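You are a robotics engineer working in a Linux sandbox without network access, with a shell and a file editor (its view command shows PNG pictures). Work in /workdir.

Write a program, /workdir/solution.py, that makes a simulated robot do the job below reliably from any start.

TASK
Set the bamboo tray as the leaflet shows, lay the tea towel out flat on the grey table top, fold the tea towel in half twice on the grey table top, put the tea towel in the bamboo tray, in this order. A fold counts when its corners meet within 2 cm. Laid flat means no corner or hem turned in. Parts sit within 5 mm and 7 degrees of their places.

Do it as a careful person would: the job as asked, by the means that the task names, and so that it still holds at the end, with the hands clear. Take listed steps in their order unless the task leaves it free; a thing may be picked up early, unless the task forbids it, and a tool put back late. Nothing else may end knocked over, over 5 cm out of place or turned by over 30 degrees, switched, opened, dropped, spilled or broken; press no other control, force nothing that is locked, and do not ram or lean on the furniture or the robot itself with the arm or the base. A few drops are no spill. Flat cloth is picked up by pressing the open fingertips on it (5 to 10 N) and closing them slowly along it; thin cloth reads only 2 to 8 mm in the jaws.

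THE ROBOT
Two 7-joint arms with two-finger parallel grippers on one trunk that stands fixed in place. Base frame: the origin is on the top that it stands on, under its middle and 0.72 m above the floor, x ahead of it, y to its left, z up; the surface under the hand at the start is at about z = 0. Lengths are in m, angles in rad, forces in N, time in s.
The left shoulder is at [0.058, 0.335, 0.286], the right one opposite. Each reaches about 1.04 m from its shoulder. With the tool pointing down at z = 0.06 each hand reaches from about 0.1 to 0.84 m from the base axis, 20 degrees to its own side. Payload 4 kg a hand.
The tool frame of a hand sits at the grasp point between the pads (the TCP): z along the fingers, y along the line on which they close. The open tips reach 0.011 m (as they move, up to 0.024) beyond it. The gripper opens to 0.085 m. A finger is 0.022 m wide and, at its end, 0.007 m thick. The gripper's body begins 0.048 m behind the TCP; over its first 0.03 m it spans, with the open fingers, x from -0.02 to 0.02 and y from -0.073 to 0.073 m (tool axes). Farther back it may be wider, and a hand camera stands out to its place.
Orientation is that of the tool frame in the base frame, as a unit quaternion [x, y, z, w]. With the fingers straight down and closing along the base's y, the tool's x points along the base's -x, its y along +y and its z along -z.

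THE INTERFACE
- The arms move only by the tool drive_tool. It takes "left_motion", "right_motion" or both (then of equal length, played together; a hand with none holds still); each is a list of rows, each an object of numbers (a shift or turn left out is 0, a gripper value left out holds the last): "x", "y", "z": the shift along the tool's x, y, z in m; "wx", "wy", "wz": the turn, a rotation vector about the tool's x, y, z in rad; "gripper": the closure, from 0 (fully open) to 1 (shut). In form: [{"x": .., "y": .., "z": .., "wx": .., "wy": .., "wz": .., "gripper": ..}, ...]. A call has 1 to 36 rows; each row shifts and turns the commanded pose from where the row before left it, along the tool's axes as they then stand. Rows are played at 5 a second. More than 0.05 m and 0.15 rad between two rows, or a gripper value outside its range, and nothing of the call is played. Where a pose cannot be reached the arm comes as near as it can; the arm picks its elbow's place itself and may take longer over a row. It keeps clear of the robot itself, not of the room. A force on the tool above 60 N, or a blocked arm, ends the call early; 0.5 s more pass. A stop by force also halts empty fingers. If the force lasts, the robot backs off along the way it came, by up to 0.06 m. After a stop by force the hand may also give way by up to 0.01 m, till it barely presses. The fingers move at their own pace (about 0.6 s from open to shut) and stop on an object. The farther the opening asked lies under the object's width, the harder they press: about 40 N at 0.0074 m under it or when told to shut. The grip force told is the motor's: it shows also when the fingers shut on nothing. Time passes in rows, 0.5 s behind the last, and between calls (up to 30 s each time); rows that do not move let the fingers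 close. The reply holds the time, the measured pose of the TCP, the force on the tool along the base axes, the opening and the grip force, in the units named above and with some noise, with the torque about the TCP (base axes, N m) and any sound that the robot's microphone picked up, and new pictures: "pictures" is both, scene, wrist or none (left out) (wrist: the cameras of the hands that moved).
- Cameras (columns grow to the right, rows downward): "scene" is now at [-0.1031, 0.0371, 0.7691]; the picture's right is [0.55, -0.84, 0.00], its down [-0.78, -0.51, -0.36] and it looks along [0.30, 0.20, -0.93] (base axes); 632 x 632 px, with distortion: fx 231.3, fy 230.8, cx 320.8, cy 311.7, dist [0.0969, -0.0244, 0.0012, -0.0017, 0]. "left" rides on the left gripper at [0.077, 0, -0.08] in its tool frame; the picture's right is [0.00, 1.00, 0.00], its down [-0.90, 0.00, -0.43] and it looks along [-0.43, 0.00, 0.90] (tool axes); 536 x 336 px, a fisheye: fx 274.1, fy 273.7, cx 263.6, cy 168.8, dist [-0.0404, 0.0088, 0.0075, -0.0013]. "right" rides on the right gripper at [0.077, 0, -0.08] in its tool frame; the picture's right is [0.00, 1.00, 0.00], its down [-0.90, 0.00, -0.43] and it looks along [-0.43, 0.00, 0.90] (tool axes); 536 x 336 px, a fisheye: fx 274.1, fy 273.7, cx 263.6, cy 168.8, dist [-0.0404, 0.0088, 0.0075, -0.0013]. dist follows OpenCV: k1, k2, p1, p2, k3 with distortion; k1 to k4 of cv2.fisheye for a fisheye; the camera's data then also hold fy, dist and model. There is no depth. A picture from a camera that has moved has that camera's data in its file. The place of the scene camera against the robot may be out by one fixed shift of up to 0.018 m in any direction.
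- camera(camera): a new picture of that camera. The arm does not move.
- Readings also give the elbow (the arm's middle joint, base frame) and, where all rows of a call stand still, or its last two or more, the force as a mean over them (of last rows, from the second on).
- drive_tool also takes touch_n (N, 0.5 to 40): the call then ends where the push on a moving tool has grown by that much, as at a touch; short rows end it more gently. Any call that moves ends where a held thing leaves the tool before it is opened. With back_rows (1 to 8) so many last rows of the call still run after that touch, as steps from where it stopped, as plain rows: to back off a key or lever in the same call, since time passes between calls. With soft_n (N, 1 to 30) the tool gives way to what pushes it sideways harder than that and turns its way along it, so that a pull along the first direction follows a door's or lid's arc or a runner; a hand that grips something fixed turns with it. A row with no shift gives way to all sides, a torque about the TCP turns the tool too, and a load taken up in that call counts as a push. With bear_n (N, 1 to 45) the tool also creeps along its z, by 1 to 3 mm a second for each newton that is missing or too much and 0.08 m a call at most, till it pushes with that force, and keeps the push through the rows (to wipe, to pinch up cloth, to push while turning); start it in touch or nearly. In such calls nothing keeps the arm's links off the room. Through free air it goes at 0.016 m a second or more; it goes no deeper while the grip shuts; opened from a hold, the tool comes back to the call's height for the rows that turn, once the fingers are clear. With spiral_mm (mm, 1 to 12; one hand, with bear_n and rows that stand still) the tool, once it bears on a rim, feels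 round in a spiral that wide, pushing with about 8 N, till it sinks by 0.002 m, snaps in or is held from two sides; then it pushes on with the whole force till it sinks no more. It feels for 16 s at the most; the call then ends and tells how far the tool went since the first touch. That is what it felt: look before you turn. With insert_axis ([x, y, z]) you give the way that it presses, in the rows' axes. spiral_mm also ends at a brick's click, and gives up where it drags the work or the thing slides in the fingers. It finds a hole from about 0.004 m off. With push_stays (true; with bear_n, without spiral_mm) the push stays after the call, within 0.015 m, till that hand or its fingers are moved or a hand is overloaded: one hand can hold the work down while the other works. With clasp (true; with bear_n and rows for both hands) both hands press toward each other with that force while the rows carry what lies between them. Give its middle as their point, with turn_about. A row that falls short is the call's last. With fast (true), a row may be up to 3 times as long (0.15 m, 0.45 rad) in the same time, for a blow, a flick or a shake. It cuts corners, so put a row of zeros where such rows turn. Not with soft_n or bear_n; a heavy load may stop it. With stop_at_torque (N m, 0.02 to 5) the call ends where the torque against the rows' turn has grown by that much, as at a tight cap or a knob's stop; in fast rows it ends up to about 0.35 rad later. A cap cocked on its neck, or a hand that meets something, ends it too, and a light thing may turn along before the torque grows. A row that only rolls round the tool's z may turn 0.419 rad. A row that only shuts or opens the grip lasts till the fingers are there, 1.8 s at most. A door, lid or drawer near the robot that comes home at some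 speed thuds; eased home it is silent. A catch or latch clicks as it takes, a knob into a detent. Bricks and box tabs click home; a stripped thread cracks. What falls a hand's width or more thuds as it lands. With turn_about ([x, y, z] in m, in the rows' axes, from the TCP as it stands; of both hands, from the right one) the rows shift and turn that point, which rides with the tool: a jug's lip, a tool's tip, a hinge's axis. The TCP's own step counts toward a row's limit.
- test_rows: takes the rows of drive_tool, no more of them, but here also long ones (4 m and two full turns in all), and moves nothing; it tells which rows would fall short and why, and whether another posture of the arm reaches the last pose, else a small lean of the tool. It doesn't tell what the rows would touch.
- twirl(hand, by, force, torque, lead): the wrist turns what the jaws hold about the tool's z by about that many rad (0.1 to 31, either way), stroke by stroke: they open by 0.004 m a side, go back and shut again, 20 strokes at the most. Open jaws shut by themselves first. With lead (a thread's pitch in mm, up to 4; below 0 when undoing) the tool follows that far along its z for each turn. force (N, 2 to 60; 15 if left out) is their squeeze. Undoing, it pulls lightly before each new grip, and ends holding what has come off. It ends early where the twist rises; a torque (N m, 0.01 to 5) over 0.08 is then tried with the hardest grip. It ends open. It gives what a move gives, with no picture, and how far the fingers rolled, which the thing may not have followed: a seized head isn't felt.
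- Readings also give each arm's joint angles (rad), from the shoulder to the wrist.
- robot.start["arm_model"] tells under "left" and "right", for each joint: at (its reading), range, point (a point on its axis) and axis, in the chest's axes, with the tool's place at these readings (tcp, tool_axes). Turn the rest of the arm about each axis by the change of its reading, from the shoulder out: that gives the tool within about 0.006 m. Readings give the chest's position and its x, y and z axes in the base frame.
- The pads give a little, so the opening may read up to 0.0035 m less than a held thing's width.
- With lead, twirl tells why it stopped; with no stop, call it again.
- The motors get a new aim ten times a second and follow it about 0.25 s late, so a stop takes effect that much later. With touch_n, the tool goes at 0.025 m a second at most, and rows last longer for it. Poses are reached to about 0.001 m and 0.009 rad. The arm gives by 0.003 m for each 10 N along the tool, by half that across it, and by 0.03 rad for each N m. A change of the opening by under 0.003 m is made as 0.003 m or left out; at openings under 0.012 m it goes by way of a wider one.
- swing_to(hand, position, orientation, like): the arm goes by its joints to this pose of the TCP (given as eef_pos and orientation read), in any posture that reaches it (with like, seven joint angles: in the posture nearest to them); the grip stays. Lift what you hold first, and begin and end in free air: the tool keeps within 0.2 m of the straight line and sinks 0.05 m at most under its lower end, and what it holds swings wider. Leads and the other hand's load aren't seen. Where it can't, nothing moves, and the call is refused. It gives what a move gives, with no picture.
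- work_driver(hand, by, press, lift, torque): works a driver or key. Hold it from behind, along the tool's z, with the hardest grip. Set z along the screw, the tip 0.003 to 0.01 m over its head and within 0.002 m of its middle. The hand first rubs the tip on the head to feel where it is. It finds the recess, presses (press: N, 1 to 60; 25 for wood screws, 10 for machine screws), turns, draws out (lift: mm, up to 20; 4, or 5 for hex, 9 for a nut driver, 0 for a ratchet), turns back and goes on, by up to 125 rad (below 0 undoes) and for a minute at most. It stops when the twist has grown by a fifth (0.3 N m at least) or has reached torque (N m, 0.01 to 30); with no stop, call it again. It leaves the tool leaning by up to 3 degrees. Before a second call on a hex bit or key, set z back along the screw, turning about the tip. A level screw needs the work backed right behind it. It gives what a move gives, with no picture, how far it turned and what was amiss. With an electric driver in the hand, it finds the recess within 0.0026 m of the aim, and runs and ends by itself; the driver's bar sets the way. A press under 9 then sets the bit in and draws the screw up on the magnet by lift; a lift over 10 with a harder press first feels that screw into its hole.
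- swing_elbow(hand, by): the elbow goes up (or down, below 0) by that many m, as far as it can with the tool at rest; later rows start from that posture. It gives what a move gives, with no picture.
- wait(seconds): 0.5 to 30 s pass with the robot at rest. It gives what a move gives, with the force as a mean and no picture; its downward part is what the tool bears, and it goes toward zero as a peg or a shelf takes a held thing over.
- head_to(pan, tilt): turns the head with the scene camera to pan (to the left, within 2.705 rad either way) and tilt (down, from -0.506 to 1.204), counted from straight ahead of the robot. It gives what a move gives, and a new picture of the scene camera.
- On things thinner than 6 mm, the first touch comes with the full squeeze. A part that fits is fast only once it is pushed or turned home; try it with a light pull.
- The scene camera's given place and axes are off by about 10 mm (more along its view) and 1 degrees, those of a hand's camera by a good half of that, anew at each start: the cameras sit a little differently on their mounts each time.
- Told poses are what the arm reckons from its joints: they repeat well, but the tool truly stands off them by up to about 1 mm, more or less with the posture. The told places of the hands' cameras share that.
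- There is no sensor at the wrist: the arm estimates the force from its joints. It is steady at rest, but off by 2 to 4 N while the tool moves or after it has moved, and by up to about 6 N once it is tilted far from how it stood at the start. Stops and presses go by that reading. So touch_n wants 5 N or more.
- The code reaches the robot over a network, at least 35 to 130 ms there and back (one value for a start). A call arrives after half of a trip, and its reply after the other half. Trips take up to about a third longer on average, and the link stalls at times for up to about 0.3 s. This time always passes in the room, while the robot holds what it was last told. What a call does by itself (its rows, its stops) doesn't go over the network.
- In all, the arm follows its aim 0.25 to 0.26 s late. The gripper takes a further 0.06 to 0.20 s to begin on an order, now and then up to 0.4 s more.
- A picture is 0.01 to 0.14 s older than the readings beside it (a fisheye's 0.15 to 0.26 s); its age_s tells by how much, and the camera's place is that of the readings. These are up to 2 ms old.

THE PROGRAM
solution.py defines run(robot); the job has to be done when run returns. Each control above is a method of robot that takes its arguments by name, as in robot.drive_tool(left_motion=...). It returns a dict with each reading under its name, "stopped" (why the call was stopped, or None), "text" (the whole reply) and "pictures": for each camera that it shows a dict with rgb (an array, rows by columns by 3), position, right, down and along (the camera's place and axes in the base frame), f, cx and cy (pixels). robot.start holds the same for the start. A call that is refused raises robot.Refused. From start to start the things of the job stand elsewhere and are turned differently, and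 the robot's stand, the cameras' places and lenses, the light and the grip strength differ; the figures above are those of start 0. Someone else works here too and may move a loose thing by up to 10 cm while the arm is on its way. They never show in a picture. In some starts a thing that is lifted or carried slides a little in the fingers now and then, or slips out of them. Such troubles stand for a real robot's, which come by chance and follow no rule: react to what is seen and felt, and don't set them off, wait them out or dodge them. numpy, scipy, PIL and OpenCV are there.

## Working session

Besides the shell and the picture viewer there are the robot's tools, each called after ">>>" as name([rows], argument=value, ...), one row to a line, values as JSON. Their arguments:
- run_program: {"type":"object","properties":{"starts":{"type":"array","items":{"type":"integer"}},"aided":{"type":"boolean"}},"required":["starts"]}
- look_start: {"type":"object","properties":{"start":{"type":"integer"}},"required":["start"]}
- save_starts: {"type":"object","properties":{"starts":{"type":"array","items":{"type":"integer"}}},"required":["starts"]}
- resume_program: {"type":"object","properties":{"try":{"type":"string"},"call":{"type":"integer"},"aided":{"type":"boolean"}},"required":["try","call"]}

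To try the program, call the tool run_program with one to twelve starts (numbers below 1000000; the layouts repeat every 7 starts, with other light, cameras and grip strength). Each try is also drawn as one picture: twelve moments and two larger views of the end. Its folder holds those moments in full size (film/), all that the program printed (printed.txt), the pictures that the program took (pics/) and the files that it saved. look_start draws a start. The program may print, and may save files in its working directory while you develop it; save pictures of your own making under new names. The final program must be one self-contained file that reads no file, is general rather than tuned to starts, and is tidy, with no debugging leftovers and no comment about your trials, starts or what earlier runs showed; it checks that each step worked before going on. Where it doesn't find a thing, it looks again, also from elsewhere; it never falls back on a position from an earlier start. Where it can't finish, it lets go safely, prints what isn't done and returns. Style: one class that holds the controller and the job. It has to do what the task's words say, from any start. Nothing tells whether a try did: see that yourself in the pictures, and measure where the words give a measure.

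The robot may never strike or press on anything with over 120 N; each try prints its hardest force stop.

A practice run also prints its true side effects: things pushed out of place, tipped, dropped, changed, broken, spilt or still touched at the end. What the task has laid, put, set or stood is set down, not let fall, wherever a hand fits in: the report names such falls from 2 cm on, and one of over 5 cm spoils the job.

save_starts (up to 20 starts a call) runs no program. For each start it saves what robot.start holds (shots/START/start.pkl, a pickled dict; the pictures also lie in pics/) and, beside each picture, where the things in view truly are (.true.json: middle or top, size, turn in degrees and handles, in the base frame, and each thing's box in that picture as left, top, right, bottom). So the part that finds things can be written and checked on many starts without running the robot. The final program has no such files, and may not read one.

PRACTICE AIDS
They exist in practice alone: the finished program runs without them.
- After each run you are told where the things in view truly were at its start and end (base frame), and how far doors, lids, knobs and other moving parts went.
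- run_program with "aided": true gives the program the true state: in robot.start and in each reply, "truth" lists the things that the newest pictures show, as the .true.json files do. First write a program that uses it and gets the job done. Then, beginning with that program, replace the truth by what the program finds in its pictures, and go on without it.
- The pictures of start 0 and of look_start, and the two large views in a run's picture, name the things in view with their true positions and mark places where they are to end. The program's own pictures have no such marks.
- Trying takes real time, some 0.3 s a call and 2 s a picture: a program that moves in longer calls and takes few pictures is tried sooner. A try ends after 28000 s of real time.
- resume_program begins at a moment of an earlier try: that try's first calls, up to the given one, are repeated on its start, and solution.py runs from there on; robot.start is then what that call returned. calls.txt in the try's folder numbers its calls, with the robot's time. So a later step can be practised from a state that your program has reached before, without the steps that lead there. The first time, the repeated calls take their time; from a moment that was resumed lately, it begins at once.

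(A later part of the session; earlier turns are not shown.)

View /workdir/v/a.png

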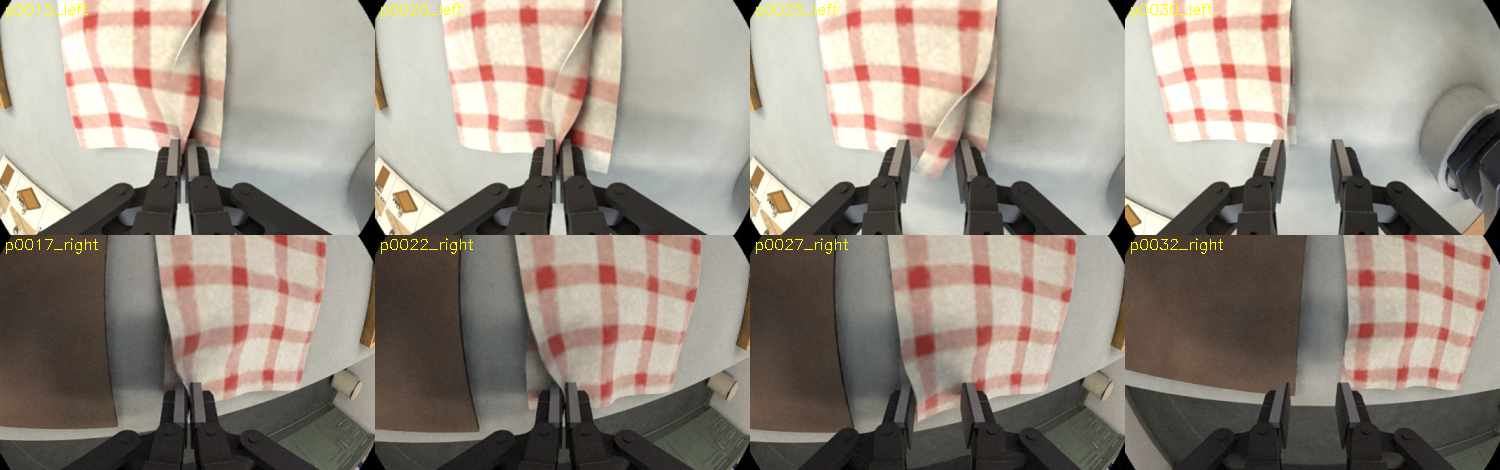

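```bash
cd /workdir && ls && wc -l src/*.py dev/*.py && cat src/00_head.py src/05_init.py src/10_motion.py src/20_camera.py
```

```text
__pycache__
dev
mk.sh
mkr.sh
pics
runs
shots
solution.py
src
start0
v
    19 src/00_head.py
    42 src/05_init.py
   178 src/10_motion.py
   114 src/20_camera.py
    51 src/25_table.py
    89 src/30_tray.py
   241 src/35_rings.py
    35 src/40_board.py
   160 src/50_cloth.py
   223 src/55_spread.py
   177 src/60_fold.py
    48 src/80_job.py
     2 dev/b1.py
    14 dev/b2.py
    96 dev/base.py
    14 dev/body.py
    57 dev/cal0.py
     7 dev/crop.py
    21 dev/e1.py
    21 dev/e10.py
     9 dev/e11.py
    15 dev/e12.py
    14 dev/e13.py
    13 dev/e14.py
     9 dev/e15.py
    17 dev/e16.py
    13 dev/e17.py
    15 dev/e18.py
     8 dev/e19.py
    27 dev/e2.py
    14 dev/e20.py
    16 dev/e21.py
     5 dev/e22.py
     6 dev/e23.py
     7 dev/e24.py
    11 dev/e25.py
     4 dev/e26.py
    17 dev/e3.py
    14 dev/e4.py
    14 dev/e5.py
    19 dev/e6.py
    15 dev/e7.py
     6 dev/e8.py
    12 dev/e9.py
    18 dev/exp.py
    13 dev/flat.py
     2 dev/full.py
    37 dev/geo.py
   116 dev/harness.py
  1377 dev/job.py
     9 dev/lat.py
    15 dev/lay.py
    12 dev/mkres.py
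    12 dev/mont.py
    22 dev/off.py
    10 dev/raw.py
     4 dev/st.py
    12 dev/t1.py
     4 dev/t2.py
    10 dev/t3.py
     9 dev/t4.py
    12 dev/t5.py
    12 dev/t6.py
    12 dev/t7.py
    16 dev/t8.py
    21 dev/t9.py
    22 dev/ts.py
    31 dev/tv.py
    12 dev/tz.py
  3729 total
"""Sets a tea tasting tray as its leaflet shows, then spreads, folds and stows the tea towel.

A pose is [x, y, z, yaw, lean_x, lean_y] in the base frame: the fingers point down, the hand's
camera stands out toward yaw, and the fingertips are tipped along the lean vector (rad).
"""
from itertools import combinations

import cv2
import numpy as np
from scipy import ndimage
from scipy.optimize import least_squares
from scipy.sparse.csgraph import connected_components
from scipy.spatial.transform import Rotation

UP = np.array([0.0, 0.0, 1.0])
HANDS = ("left", "right")


class TeaTrayJob:
    WRIST = 0.31

    # The tray in its own axes: half sides, heights, and the wells from the largest to the smallest.
    TRAY = np.array([0.13, 0.16])
    RIM, BLOCK, FLOOR = 0.024, 0.018, 0.006
    WELLS = np.array([[-0.0931, 0.1155], [-0.0143, 0.1155], [0.0534, 0.1155], [0.1063, 0.1155]])
    WELL_RADII = (0.0288, 0.0208, 0.0167, 0.0116)
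    RECESS = np.array([0.0, -0.041])
    BOARD = np.array([0.115, 0.075])

    # The parts in the leaflet's order. A part is known by the circles (rings) that it shows at the
    # height rim; it is gripped with the fingertips depth below its top, and ends with its foot at seat.
    PARTS = {
        "cup": dict(height=0.062, rim=0.062, rings=(0.0283, 0.024), grip=0.055, depth=0.03, well=0, seat=0.006),
        "infuser": dict(height=0.052, rim=0.052, rings=(0.029, 0.0272), grip=0.058, depth=0.013, well=0, seat=0.026,
                        into="cup"),
        "lid": dict(height=0.029, rim=0.011, rings=(0.0293,), grip=0.0156, depth=0.014, well=0, seat=0.071,
                    into="infuser"),
        "bowl": dict(height=0.042, rim=0.042, rings=(0.029, 0.026), grip=0.0565, depth=0.018, well=1, seat=0.006,
                     tint=(-1.0, 2.0, -1.0)),
        "jar": dict(height=0.052, rim=0.051, rings=(0.015,), grip=0.031, depth=0.026, well=2, seat=0.006),
        "timer": dict(height=0.072, rim=0.072, rings=(0.0108,), grip=0.022, depth=0.028, well=3, seat=0.006,
                      tint=(-0.5, 0.0, 0.5)),
    }

    # The towel's stripes cross in a lattice of this pitch and count; maps of it have this pixel.
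    PITCH, LATTICE, PIXEL = 0.04, (9, 7), 0.002
    # The opening for a pinch, the least span of a grip on a long hem, and how far an end is drawn over the table's edge.
    PINCH, LONG_SPAN, OVERHANG = 0.038, 0.285, 0.02

    def __init__(self, robot):
        self.robot = robot
        self.state = robot.start
        self.arms = robot.start["arm_model"]
        self.mounts = {camera: np.zeros(6) for camera in HANDS + ("scene",)}
        self.edge = None
        self.tray = None
        self.board = None
        self.loose = {}
        self.placed = []
        self.random = np.random.default_rng(0)

    # ------------------------------------------------------------------ geometry

    @staticmethod
    def wrap(angle):
        return (angle + np.pi) % (2 * np.pi) - np.pi

    @staticmethod
    def heading(angle):
        return np.stack([np.cos(angle), np.sin(angle)], -1)

    @staticmethod
    def bearing(vector):
        return np.arctan2(vector[..., 1], vector[..., 0])

    @staticmethod
    def turned(points, angle):
        c, s = np.cos(angle), np.sin(angle)
        return np.asarray(points, float) @ np.array([[c, s], [-s, c]])

    @staticmethod
    def lifted(points, z):
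        points = np.asarray(points, float)
        return np.concatenate([points, np.broadcast_to(z, points.shape[:-1])[..., None]], -1)

    @staticmethod
    def pose(xy, z, yaw, lean=(0.0, 0.0)):
        return np.array([xy[0], xy[1], z, yaw, lean[0], lean[1]], float)

    @staticmethod
    def raised(pose, by):
        return pose + [0, 0, by, 0, 0, 0]

    @staticmethod
    def tool_axes(pose):
        c, s = np.cos(pose[3]), np.sin(pose[3])
        upright = np.array([[c, s, 0], [s, -c, 0], [0, 0, -1]])
        return Rotation.from_rotvec([pose[5], -pose[4], 0]).as_matrix() @ upright

    @staticmethod
    def tip_reach(width):
        """How far the fingertips stand out beyond the TCP at this opening."""
        return 0.024 - 0.013 * (width / 0.085) ** 2.6

    # ------------------------------------------------------------------ arms

    def here(self, hand):
        axes = Rotation.from_quat(self.state[hand + "_orientation"]).as_matrix()
        lean = axes[:2, 2] / np.sinc(np.arccos(np.clip(-axes[2, 2], -1, 1)) / np.pi)
        upright = Rotation.from_rotvec([-lean[1], lean[0], 0]).as_matrix() @ axes
        return np.r_[self.state[hand + "_eef_pos"], self.bearing(upright[:, 0]), lean]

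    def width(self, hand):
        return self.state[hand + "_width"]

    def foot(self, hand):
        """Where the arm stands on the table."""
        return np.add(self.arms[hand]["point"][0], self.state["chest position"])[:2]

    def outward(self, hand, pose):
        """The bearing of the wrist from the arm's foot."""
        return self.bearing(pose[:2] - self.WRIST * self.tool_axes(pose)[:2, 2] - self.foot(hand))

    def forward_kinematics(self, hand, joints):
        arm = self.arms[hand]
        turn, shift = np.eye(3), np.array(self.state["chest position"], float)
        points, axes = [], []
        for point, axis, rest, angle in zip(arm["point"], arm["axis"], arm["at"], joints):
            points.append(turn @ point + shift)
            axes.append(turn @ axis)
            turn = turn @ cv2.Rodrigues(np.multiply(axis, angle - rest))[0]
            shift = points[-1] - turn @ point
        return turn @ arm["tcp"] + shift, turn @ np.transpose(arm["tool_axes"]), np.array(points), np.array(axes)

    def posture(self, hand, pose):
        """Joint angles that reach the pose with the elbow up, or None."""
        sense, out = self.arms[hand]["axis"][0][2], self.outward(hand, pose)
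        joints = np.array([sense * out, 0.6, 0, 1.5, 0, 1.0, sense * self.wrap(pose[3] - out)])
        low, high = np.transpose(self.arms[hand]["range"])
        wanted = self.tool_axes(pose)
        for _ in range(30):
            tcp, tool, points, axes = self.forward_kinematics(hand, joints)
            error = np.r_[pose[:3] - tcp, 0.3 * Rotation.from_matrix(wanted @ tool.T).as_rotvec()]
            if np.linalg.norm(error) < 1e-3:
                return joints
            jacobian = np.vstack([np.cross(axes, tcp - points).T, 0.3 * axes.T])
            jacobian[:, 2] = 0
            joints += jacobian.T @ np.linalg.solve(jacobian @ jacobian.T + 1e-3 * np.eye(6), error)
            joints = np.clip(joints, low + 0.03, high - 0.03)
        return None

    def reachable(self, hand, pose, level=False):
        """The pose, leaned as little as the arm needs to reach it; if level, both fingertips stay equally high."""
        away = self.heading(self.bearing(pose[:2] - self.foot(hand)))
        if np.linalg.norm(pose[:2] - self.foot(hand)) < 0.35:
            away = -away
        if level:
            away = self.heading(pose[3]) * np.sign(away @ self.heading(pose[3]))
        for lean in np.arange(0, 0.3 if level else 1.1, 0.04):
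            leaned = pose + np.r_[0, 0, 0, 0, lean * away]
            if self.posture(hand, leaned) is not None:
                return leaned
        return pose

    def unwound(self, hand, poses):
        """The present pose and the given ones, with yaws that keep the last joint off its stops."""
        path = [self.here(hand)]
        out = self.outward(hand, path[0])
        joint = self.arms[hand]["axis"][0][2] * self.state[hand + "_joint angles"][6]
        twist = joint + self.wrap(path[0][3] - out - joint)
        for pose in poses:
            new_out = self.outward(hand, pose)
            new_twist = self.wrap(pose[3] - new_out)
            path.append(np.r_[pose[:3], path[-1][3] + new_twist - twist + self.wrap(new_out - out), pose[4:]])
            out, twist = new_out, new_twist

    def drive(self, rows, **options):
        """Plays rows for one hand or both; False if the robot stopped early."""
        for first in range(0, len(next(iter(rows.values()))), 36):
            motion = {hand + "_motion": part[first:first + 36] for hand, part in rows.items()}
            self.state = self.robot.drive_tool(**motion, **options)
            if self.state["stopped"]:
                return False
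        return True

    def follow(self, ways, step=0.04, opening=None, gradually=False, **options):
        """Takes each hand in ways through its poses, in step with the other, by at most step a row."""
        paths = {hand: self.unwound(hand, poses) for hand, poses in ways.items()}
        legs = np.diff(list(paths.values()), axis=1)
        needed = np.maximum(np.linalg.norm(legs[..., :3], axis=-1) / step,
                            np.linalg.norm(legs[..., 3:], axis=-1) / min(0.13, 4 * step))
        counts = np.maximum(1, np.ceil(needed.max(0))).astype(int)
        rows = {}
        for hand, path in paths.items():
            poses = [path[0]]
            for start, end, count in zip(path, path[1:], counts):
                poses.extend(np.linspace(start, end, count + 1)[1:])
            rows[hand] = []
            for start, end in zip(poses, poses[1:]):
                axes = self.tool_axes(start)
                turn = Rotation.from_matrix(axes.T @ self.tool_axes(end)).as_rotvec()
                values = np.r_[axes.T @ (end - start)[:3], turn].tolist()
                rows[hand].append(dict(zip(("x", "y", "z", "wx", "wy", "wz"), values)))
            if opening is not None:
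                widths = np.linspace(self.width(hand), opening, len(poses) if gradually else 2)[1:]
                for row, width in zip(rows[hand], widths):
                    row["gripper"] = self.closure(width)
        return self.drive(rows, **options)

    def move(self, hand, *poses, **options):
        return self.follow({hand: poses}, **options)

    def miss(self, hand, pose):
        return np.linalg.norm(self.here(hand)[:3] - pose[:3])

    def swing(self, hand, pose):
        """Goes to a pose in free air by the joints, which also brings the elbow up."""
        joints = self.posture(hand, pose)
        if joints is None:
            return False
        try:
            self.state = self.robot.swing_to(
                hand=hand, position=pose[:3].tolist(), like=joints.tolist(),
                orientation=Rotation.from_matrix(self.tool_axes(pose)).as_quat().tolist())
        except self.robot.Refused:
            return False
        return self.miss(hand, pose) < 0.01

    @staticmethod
    def closure(opening):
        return float(np.clip(1 - opening / 0.085, 0, 1))

    def set_opening(self, hands, opening, rows=1):
        """Opens or shuts the fingers, the more slowly the more rows it is spread over."""
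        motion = {hand: [{"gripper": self.closure(width)}
                         for width in np.linspace(self.width(hand), opening, rows + 1)[1:]] for hand in hands}
        self.drive(motion)


    # ------------------------------------------------------------------ cameras

    def look(self, camera):
        """A picture taken once the arms have settled."""
        self.state = self.robot.wait(seconds=0.5)
        view = dict(self.robot.camera(camera=camera)["pictures"][camera], camera=camera)
        if camera in HANDS:
            view.update(pose=self.here(camera), width=self.width(camera))
        return view

    def viewpoint(self, hand, target, distance, yaw):
        """A pose within reach from which the hand's camera has the target in the middle of its free view."""
        away = self.heading(self.bearing(target[:2] - self.foot(hand)))
        if np.linalg.norm(target[:2] - self.foot(hand)) < 0.35:
            away = -away
        for tip in np.arange(0, 1.1, 0.06):
            pose = self.pose(target, 0, yaw, tip * away)
            pose[:3] = target - self.tool_axes(pose) @ [0.05 - 0.25 * distance, 0, distance]
            if self.posture(hand, pose) is not None:
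                break
        return pose

    def look_at(self, hand, target, distance, yaw):
        self.move(hand, self.viewpoint(hand, target, distance, yaw))
        return self.look(hand)

    def camera_frame(self, view, mount=None):
        mount = self.mounts[view["camera"]] if mount is None else mount
        axes = np.column_stack([view["right"], view["down"], view["along"]])
        return view["position"] + axes @ mount[:3], axes @ cv2.Rodrigues(mount[3:])[0]

    def project(self, view, points):
        position, axes = self.camera_frame(view)
        x, y, z = np.moveaxis((points - position) @ axes, -1, 0)
        k = view["dist"]
        if view["model"] == "fisheye":
            radius = np.hypot(x, y) + 1e-9
            angle = np.arctan2(radius, z)
            scale = angle * np.polyval([k[3], k[2], k[1], k[0], 1], angle ** 2) / radius
            a, b, outside = x * scale, y * scale, angle > 1.08
        else:
            x, y = x / np.maximum(z, 0.01), y / np.maximum(z, 0.01)
            square = x * x + y * y
            scale = np.polyval([k[4], k[1], k[0], 1], square)
            a = x * scale + 2 * k[2] * x * y + k[3] * (square + 2 * x * x)
            b = y * scale + 2 * k[3] * x * y + k[2] * (square + 2 * y * y)
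            outside = square > 3.5
        pixels = np.stack([view["f"] * a + view["cx"], view["fy"] * b + view["cy"]], -1)
        return np.where(outside[..., None], -99.0, pixels)

    def unhidden(self, view):
        """The picture as floats, blank (NaN) where the camera's own fingers stand in it."""
        picture = view["rgb"].astype(np.float32)
        if view["camera"] in HANDS:
            gap, tip = view["width"] / 2, self.tip_reach(view["width"])
            links = [(0.0125, gap - 0.001, gap + 0.009, tip + 0.001), (0.0125, gap - 0.001, gap + 0.016, tip - 0.038),
                     (0.021, 0.7 * gap - 0.008, 0.6 * gap + 0.042, -0.042), (0.021, 0, 0.07, -0.056)]
            hidden = np.zeros(picture.shape[:2], np.uint8)
            for side in (-1, 1):
                for pair in zip(links, links[1:]):
                    box = np.array([[x, side * y, z] for half, *ys, z in pair for x in (-half, half) for y in ys])
                    pixels = self.project(view, view["pose"][:3] + box @ self.tool_axes(view["pose"]).T)
                    cv2.fillConvexPoly(hidden, cv2.convexHull(pixels[pixels[:, 0] > -99].astype(np.int32)), 1)
            picture[hidden > 0] = np.nan
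        return picture

    def sample(self, view, points):
        """The colours that the picture shows at a two-dimensional array of points; NaN where it shows none."""
        pixels = self.project(view, points).astype(np.float32)
        return cv2.remap(self.unhidden(view), pixels, None, cv2.INTER_LINEAR, borderValue=(np.nan,) * 3)

    @staticmethod
    def grid(centre, half, pitch):
        """Points round the centre, with x growing along the columns and y along the rows."""
        steps = np.arange(-round(half / pitch), round(half / pitch) + 1) * pitch
        return np.stack(np.meshgrid(steps, steps), -1) + centre[:2]

    @staticmethod
    def brightness(colours):
        return colours.mean(-1) / (np.nansum(colours) / (np.isfinite(colours).sum() + 1) + 1)

    @staticmethod
    def warmth(colours):
        return (colours[..., 0] - colours[..., 2]) / (colours.sum(-1) + 20)

    def edge_points(self, view, shade, points, normals, reach):
        """Where the shade rises most steeply along each normal, and whether that is a clear edge."""
        steps = np.linspace(-reach, reach, 41)
        normals = self.lifted(normals, 0)
        profiles = shade(self.sample(view, points[:, None] + steps[:, None] * normals[:, None]))
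        slopes = ndimage.gaussian_filter1d(profiles, max(1, 0.016 / reach), axis=1, order=1, mode="nearest")
        seen = np.isfinite(slopes).all(1)
        slopes = np.nan_to_num(slopes)
        best = slopes[:, 1:-1].argmax(1) + 1
        before, peak, after = (slopes[np.arange(len(points)), best + k] for k in (-1, 0, 1))
        shifts = steps[best] + np.clip((before - after) / (2 * (before - 2 * peak + after) - 1e-9), -1, 1) * reach / 20
        return points + shifts[:, None] * normals, seen & (peak > 0.001) & (peak > before) & (peak > after)

    @staticmethod
    def outlines(mask):
        return cv2.findContours(mask.astype(np.uint8), cv2.RETR_EXTERNAL, cv2.CHAIN_APPROX_NONE)[0]

    def best_rectangle(self, mask, points, size):
        """Middle and turn (x, y, yaw) of the patch in the mask that is a rectangle of these half sides, or None."""
        best, least = None, 0.022
        for outline in self.outlines(ndimage.binary_opening(mask, iterations=2)):
            corners = points[outline[:, 0, 1], outline[:, 0, 0]].astype(np.float32)
            middle, sides, turn = cv2.minAreaRect(corners)
            for halves, quarter in ((sides, 0), (sides[::-1], 90)):
                error = np.abs(np.divide(halves, 2) - size).max()
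                if error < least and cv2.contourArea(corners) > 0.55 * sides[0] * sides[1]:
                    best, least = np.r_[middle, np.radians(turn + quarter)], error
        return best
```

```bash
cd /workdir && cat src/50_cloth.py
```

```text
    # ------------------------------------------------------------------ seeing the towel

    def towel_map(self, view, centre, half, z=0.003):
        """The table round the centre from above: its points, their redness and their brightness."""
        points = self.grid(centre, half, self.PIXEL)
        colours = np.log((self.sample(view, self.lifted(points, z)) + 10) / (self.table_colour(view) + 10))
        red = ndimage.gaussian_filter(np.minimum(colours @ [1, -2.5, 1.5], colours @ [1, -1, 0]), 0.8)
        smooth = ndimage.gaussian_filter(np.nan_to_num(red), 1)
        peaks = (smooth == ndimage.maximum_filter(smooth, 9)) & (smooth > 0.3)
        if peaks.sum() < 3:
            return None
        level = np.percentile(red[peaks & np.isfinite(red)], 70)
        weights = np.maximum(smooth - 0.45 * level, 0)
        sums = [ndimage.uniform_filter(weights * part, 7) for part in (points[..., 0], points[..., 1], 1)]
        peaks &= smooth > 0.55 * level
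        towel = dict(points=points, red=red, light=colours[..., 0],
                     dots=np.column_stack([part[peaks] / sums[2][peaks] for part in sums[:2]]))
        self.trace_stripes(towel)
        towel["lattice"] = self.lattice(towel)
        return towel

    def map_values(self, towel, layer, points):
        columns, rows = np.moveaxis((points - towel["points"][0, 0]) / self.PIXEL, -1, 0)
        return ndimage.map_coordinates(towel[layer], [rows, columns], order=1, cval=np.nan)

    def trace_stripes(self, towel):
        """Adds to the map the four stripes of each crossing, which of them end at a hem, and the towel's area."""
        dots, radii = towel["dots"], np.arange(0.0, 0.062, 0.001)
        fan = self.heading(np.radians(np.arange(0, 360, 4)))
        rays = self.map_values(towel, "red", dots[:, None, None] + fan[:, None] * radii[:, None])
        lines = np.nan_to_num(rays[..., 10:30]).clip(0, 0.2).sum(-1).reshape(-1, 2, 45).sum(1)
        first = lines.argmax(1)
        across = first[:, None] + np.arange(16, 30)
        second = first + 16 + np.take_along_axis(lines, across % 45, 1).argmax(1)
        picks = np.column_stack([first, second, first + 45, second + 45]) % 90
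        ways, rays = fan[picks], np.take_along_axis(rays, picks[..., None], 1)
        limit = max(0.03, 0.5 * np.percentile(np.nan_to_num(rays[..., 20]), 65))
        lengths = radii[np.argmax(~(rays > limit) | (radii == radii[-1]), -1)]

        ends = dots[:, None] + ways * lengths[..., None]
        patch = self.grid(np.zeros(2), 0.008, 0.004).reshape(-1, 2)
        beyond = self.map_values(towel, "red", (ends + 0.016 * ways)[:, :, None] + patch).max(-1)
        free = (lengths > 0.007) & (lengths < 0.033) & (beyond < 1.2 * limit)
        owners, outward = np.nonzero(free)[0], ways[free]
        offsets = dots[owners] - dots[owners, None]
        beside = (np.abs(np.linalg.norm(offsets, axis=-1) - self.PITCH) < 0.01) & (outward @ outward.T > 0.85) \
            & (np.abs((offsets * outward).sum(-1)) < 0.016) & (np.abs(lengths[free] - lengths[free][:, None]) < 0.008)
        hems = np.full(free.shape, -1)
        hems[free] = connected_components(beside, directed=False)[1]

        near = np.linalg.norm(towel["points"][:, :, None] - dots, axis=-1).min(-1) < 0.06
        stripes = ndimage.binary_opening(near & (towel["red"] > limit))
        apart = ndimage.distance_transform_edt(~stripes) * self.PIXEL > 0.025
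        area = ndimage.binary_fill_holes(ndimage.distance_transform_edt(~apart) * self.PIXEL > 0.025)
        towel.update(ways=ways, lengths=lengths, hems=hems, stripes=stripes, area=area)

    def hem_points(self, towel, inset):
        """For each stripe that ends at a hem: a point so far inside, the way out, the hem's number, and if at a corner."""
        hems = towel["hems"]
        counts = np.bincount(hems.ravel() + 1)[hems + 1]
        dots, arms = np.nonzero((hems >= 0) & (counts > 1))
        steps = towel["ways"] * ((hems >= 0) * (towel["lengths"] - inset))[..., None]
        points = towel["dots"][dots] + steps[dots, arms] + steps[dots, arms - 1] + steps[dots, arms - 3]
        return points, towel["ways"][dots, arms], hems[dots, arms], np.maximum(hems[dots, arms - 1], hems[dots, arms - 3]) >= 0

    def rim_points(self, towel):
        """Points a little inside the towel's outline."""
        outline = max(self.outlines(ndimage.binary_erosion(towel["area"], iterations=2)), key=len, default=None)
        return np.zeros((0, 2)) if outline is None else towel["points"][outline[::8, 0, 1], outline[::8, 0, 0]]

    def towel_axes(self, towel):
        """Unit vectors along the stripes: the first near the table edge's direction, the second pointing inward."""
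        turns = np.exp(4j * (self.bearing(towel["ways"]) - self.edge[0]))
        return self.heading(self.edge[0] + np.angle(turns.sum()) / 4 + np.array([0, np.pi / 2]))

    def lattice(self, towel):
        """The top layer's crossings as an array, in their order along the towel's axes; NaN where one doesn't show."""
        dots, axes = towel["dots"], self.towel_axes(towel)
        drooping = self.on_table(dots)[:, 1] < 0.002
        queue = [np.linalg.norm(dots - dots.mean(0), axis=1).argmin()]
        cells = {queue[0]: (0, 0)}
        for dot in queue:
            for step in ((1, 0), (0, 1), (-1, 0), (0, -1)):
                way = step @ axes + towel["ways"][dot, np.argmax(towel["ways"][dot] @ (step @ axes))]
                gaps = np.linalg.norm(dots - dots[dot] - self.PITCH * way / np.linalg.norm(way), axis=1)
                if gaps.min() < 0.009 and gaps.argmin() not in cells and not drooping[gaps.argmin()]:
                    cells[gaps.argmin()] = np.add(cells[dot], step)
                    queue.append(gaps.argmin())
        cells = np.array(list(cells.values()))
        lattice = np.full((*np.ptp(cells, axis=0) + 1, 2), np.nan)
        lattice[tuple((cells - cells.min(0)).T)] = dots[queue]
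        return lattice

    def lattice_point(self, lattice, cell):
        """Where the cloth lies at these lattice coordinates, going by the crossings near them."""
        cells = np.argwhere(np.isfinite(lattice[..., 0]))
        weights = 1 / (0.5 + np.linalg.norm(cells - cell, axis=1)[:, None]) ** 2
        terms = np.column_stack([np.ones(len(cells)), cells - cell])
        return np.linalg.lstsq(terms * weights, lattice[tuple(cells.T)] * weights, rcond=None)[0][0]

    def stripe_ends(self, towel, axis, end):
        """How far the stripes run on beyond the lattice's low (0) or high (1) end of this axis, in any layer."""
        rows = np.moveaxis(towel["lattice"], axis, 0)[::1 - 2 * end]
        outer, inner = (np.array([self.lattice_point(rows, (row, k)) for k in range(rows.shape[1])]) for row in (0, 1))
        ways, radii = self.heading(self.bearing(outer - inner))[:, None], np.arange(0, 0.07, 0.001)
        rays = np.max([self.map_values(towel, "red", outer[:, None] + ways * radii[:, None] + self.turned(ways, np.pi / 2) * aside)
                       for aside in np.linspace(-0.012, 0.012, 7)], axis=0)
        red = rays > 0.5 * np.nanmedian(self.map_values(towel, "red", (outer + inner) / 2))
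        return radii[np.argmin(ndimage.grey_closing(red, (1, 7)) & (radii < radii[-1]), 1)]

    def margins(self, towel):
        """How far the hems lie beyond the outer crossings: for each of the towel's axes, backward and forward."""
        return np.array([[np.median(self.stripe_ends(towel, axis, end)) for end in (0, 1)] for axis in (0, 1)])

    def towel_corners(self, towel, margins):
        """The corners of the top layer, indexed by the low (0) or high (1) end of each of the towel's axes."""
        lattice = towel["lattice"]
        cells = margins / self.PITCH * [-1, 1] + np.outer(np.subtract(lattice.shape[:2], 1), [0, 1])
        return np.array([[self.lattice_point(lattice, (x, y)) for y in cells[1]] for x in cells[0]])

    def lies_open(self, towel):
        """Whether nearly all crossings show in their lattice."""
        shown = np.isfinite(towel["lattice"][..., 0])
        return sorted(shown.shape) == sorted(self.LATTICE) and shown.sum() >= shown.size - 2

    def turned_in(self, towel):
        """How much is missing from the open towel's hems or corners where that is most."""
        margins = self.margins(towel)
        missing = [margins[axis, end] - self.stripe_ends(towel, axis, end).min() for axis, end in np.ndindex(2, 2)]
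        missing += list(self.PITCH - margins.sum(1))
        corners, steps = self.towel_corners(towel, margins).reshape(4, 2), np.arange(-0.012, 0.03, 0.001)
        for corner, inward in zip(corners, np.array([[1, 1], [1, -1], [-1, 1], [-1, -1]]) @ self.towel_axes(towel)):
            line = corner + np.outer(steps, inward)
            light, red = (self.map_values(towel, layer, line) for layer in ("light", "red"))
            missing.append(steps[np.argmax((light > light[:4].mean() + 0.08) | (red > 0.15) | (steps == steps[-1]))])
        self.note('missing',np.array(missing)*1e3)
        return max(missing)

    def towel_bounds(self, towel):
        """The towel's axes, and the least and the greatest coordinates along them that any layer reaches."""
        axes = self.towel_axes(towel)
        return axes, *np.percentile(towel["points"][towel["stripes"]] @ axes.T, (0.2, 99.8), axis=0)

    def outer_corner(self, towel, ends):
        """The corner of the outline round all layers, at the low (0) or high (1) end of each of the towel's axes."""
        ways = self.towel_axes(towel) * (2 * np.array(ends) - 1)[:, None]
        places = towel["points"][towel["stripes"]] @ ways.T
        near = np.linalg.norm(places - places[places.sum(1).argmax()], axis=1) < 0.06
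        return np.percentile(places[near], 99, axis=0) @ ways

    def is_folded(self, towel, size, corners):
        """Whether the folded towel has this size, and its layers meet at these corners (ends: top layer's margins)."""
        if towel is None or min(towel["lattice"].shape[:2]) < 3:
            return False
        _, low, high = self.towel_bounds(towel)
        gaps = [self.stripe_ends(towel, axis, ends[axis])[-ends[1 - axis]] - margins[axis]
                for ends, margins in corners.items() for axis in (0, 1)]
        self.note('folded', (high - low - size) * 1e3, np.array(gaps) * 1e3, towel['lattice'].shape)
        return np.abs(high - low - size).max() < 0.024 and np.abs(gaps).max() < 0.02
```

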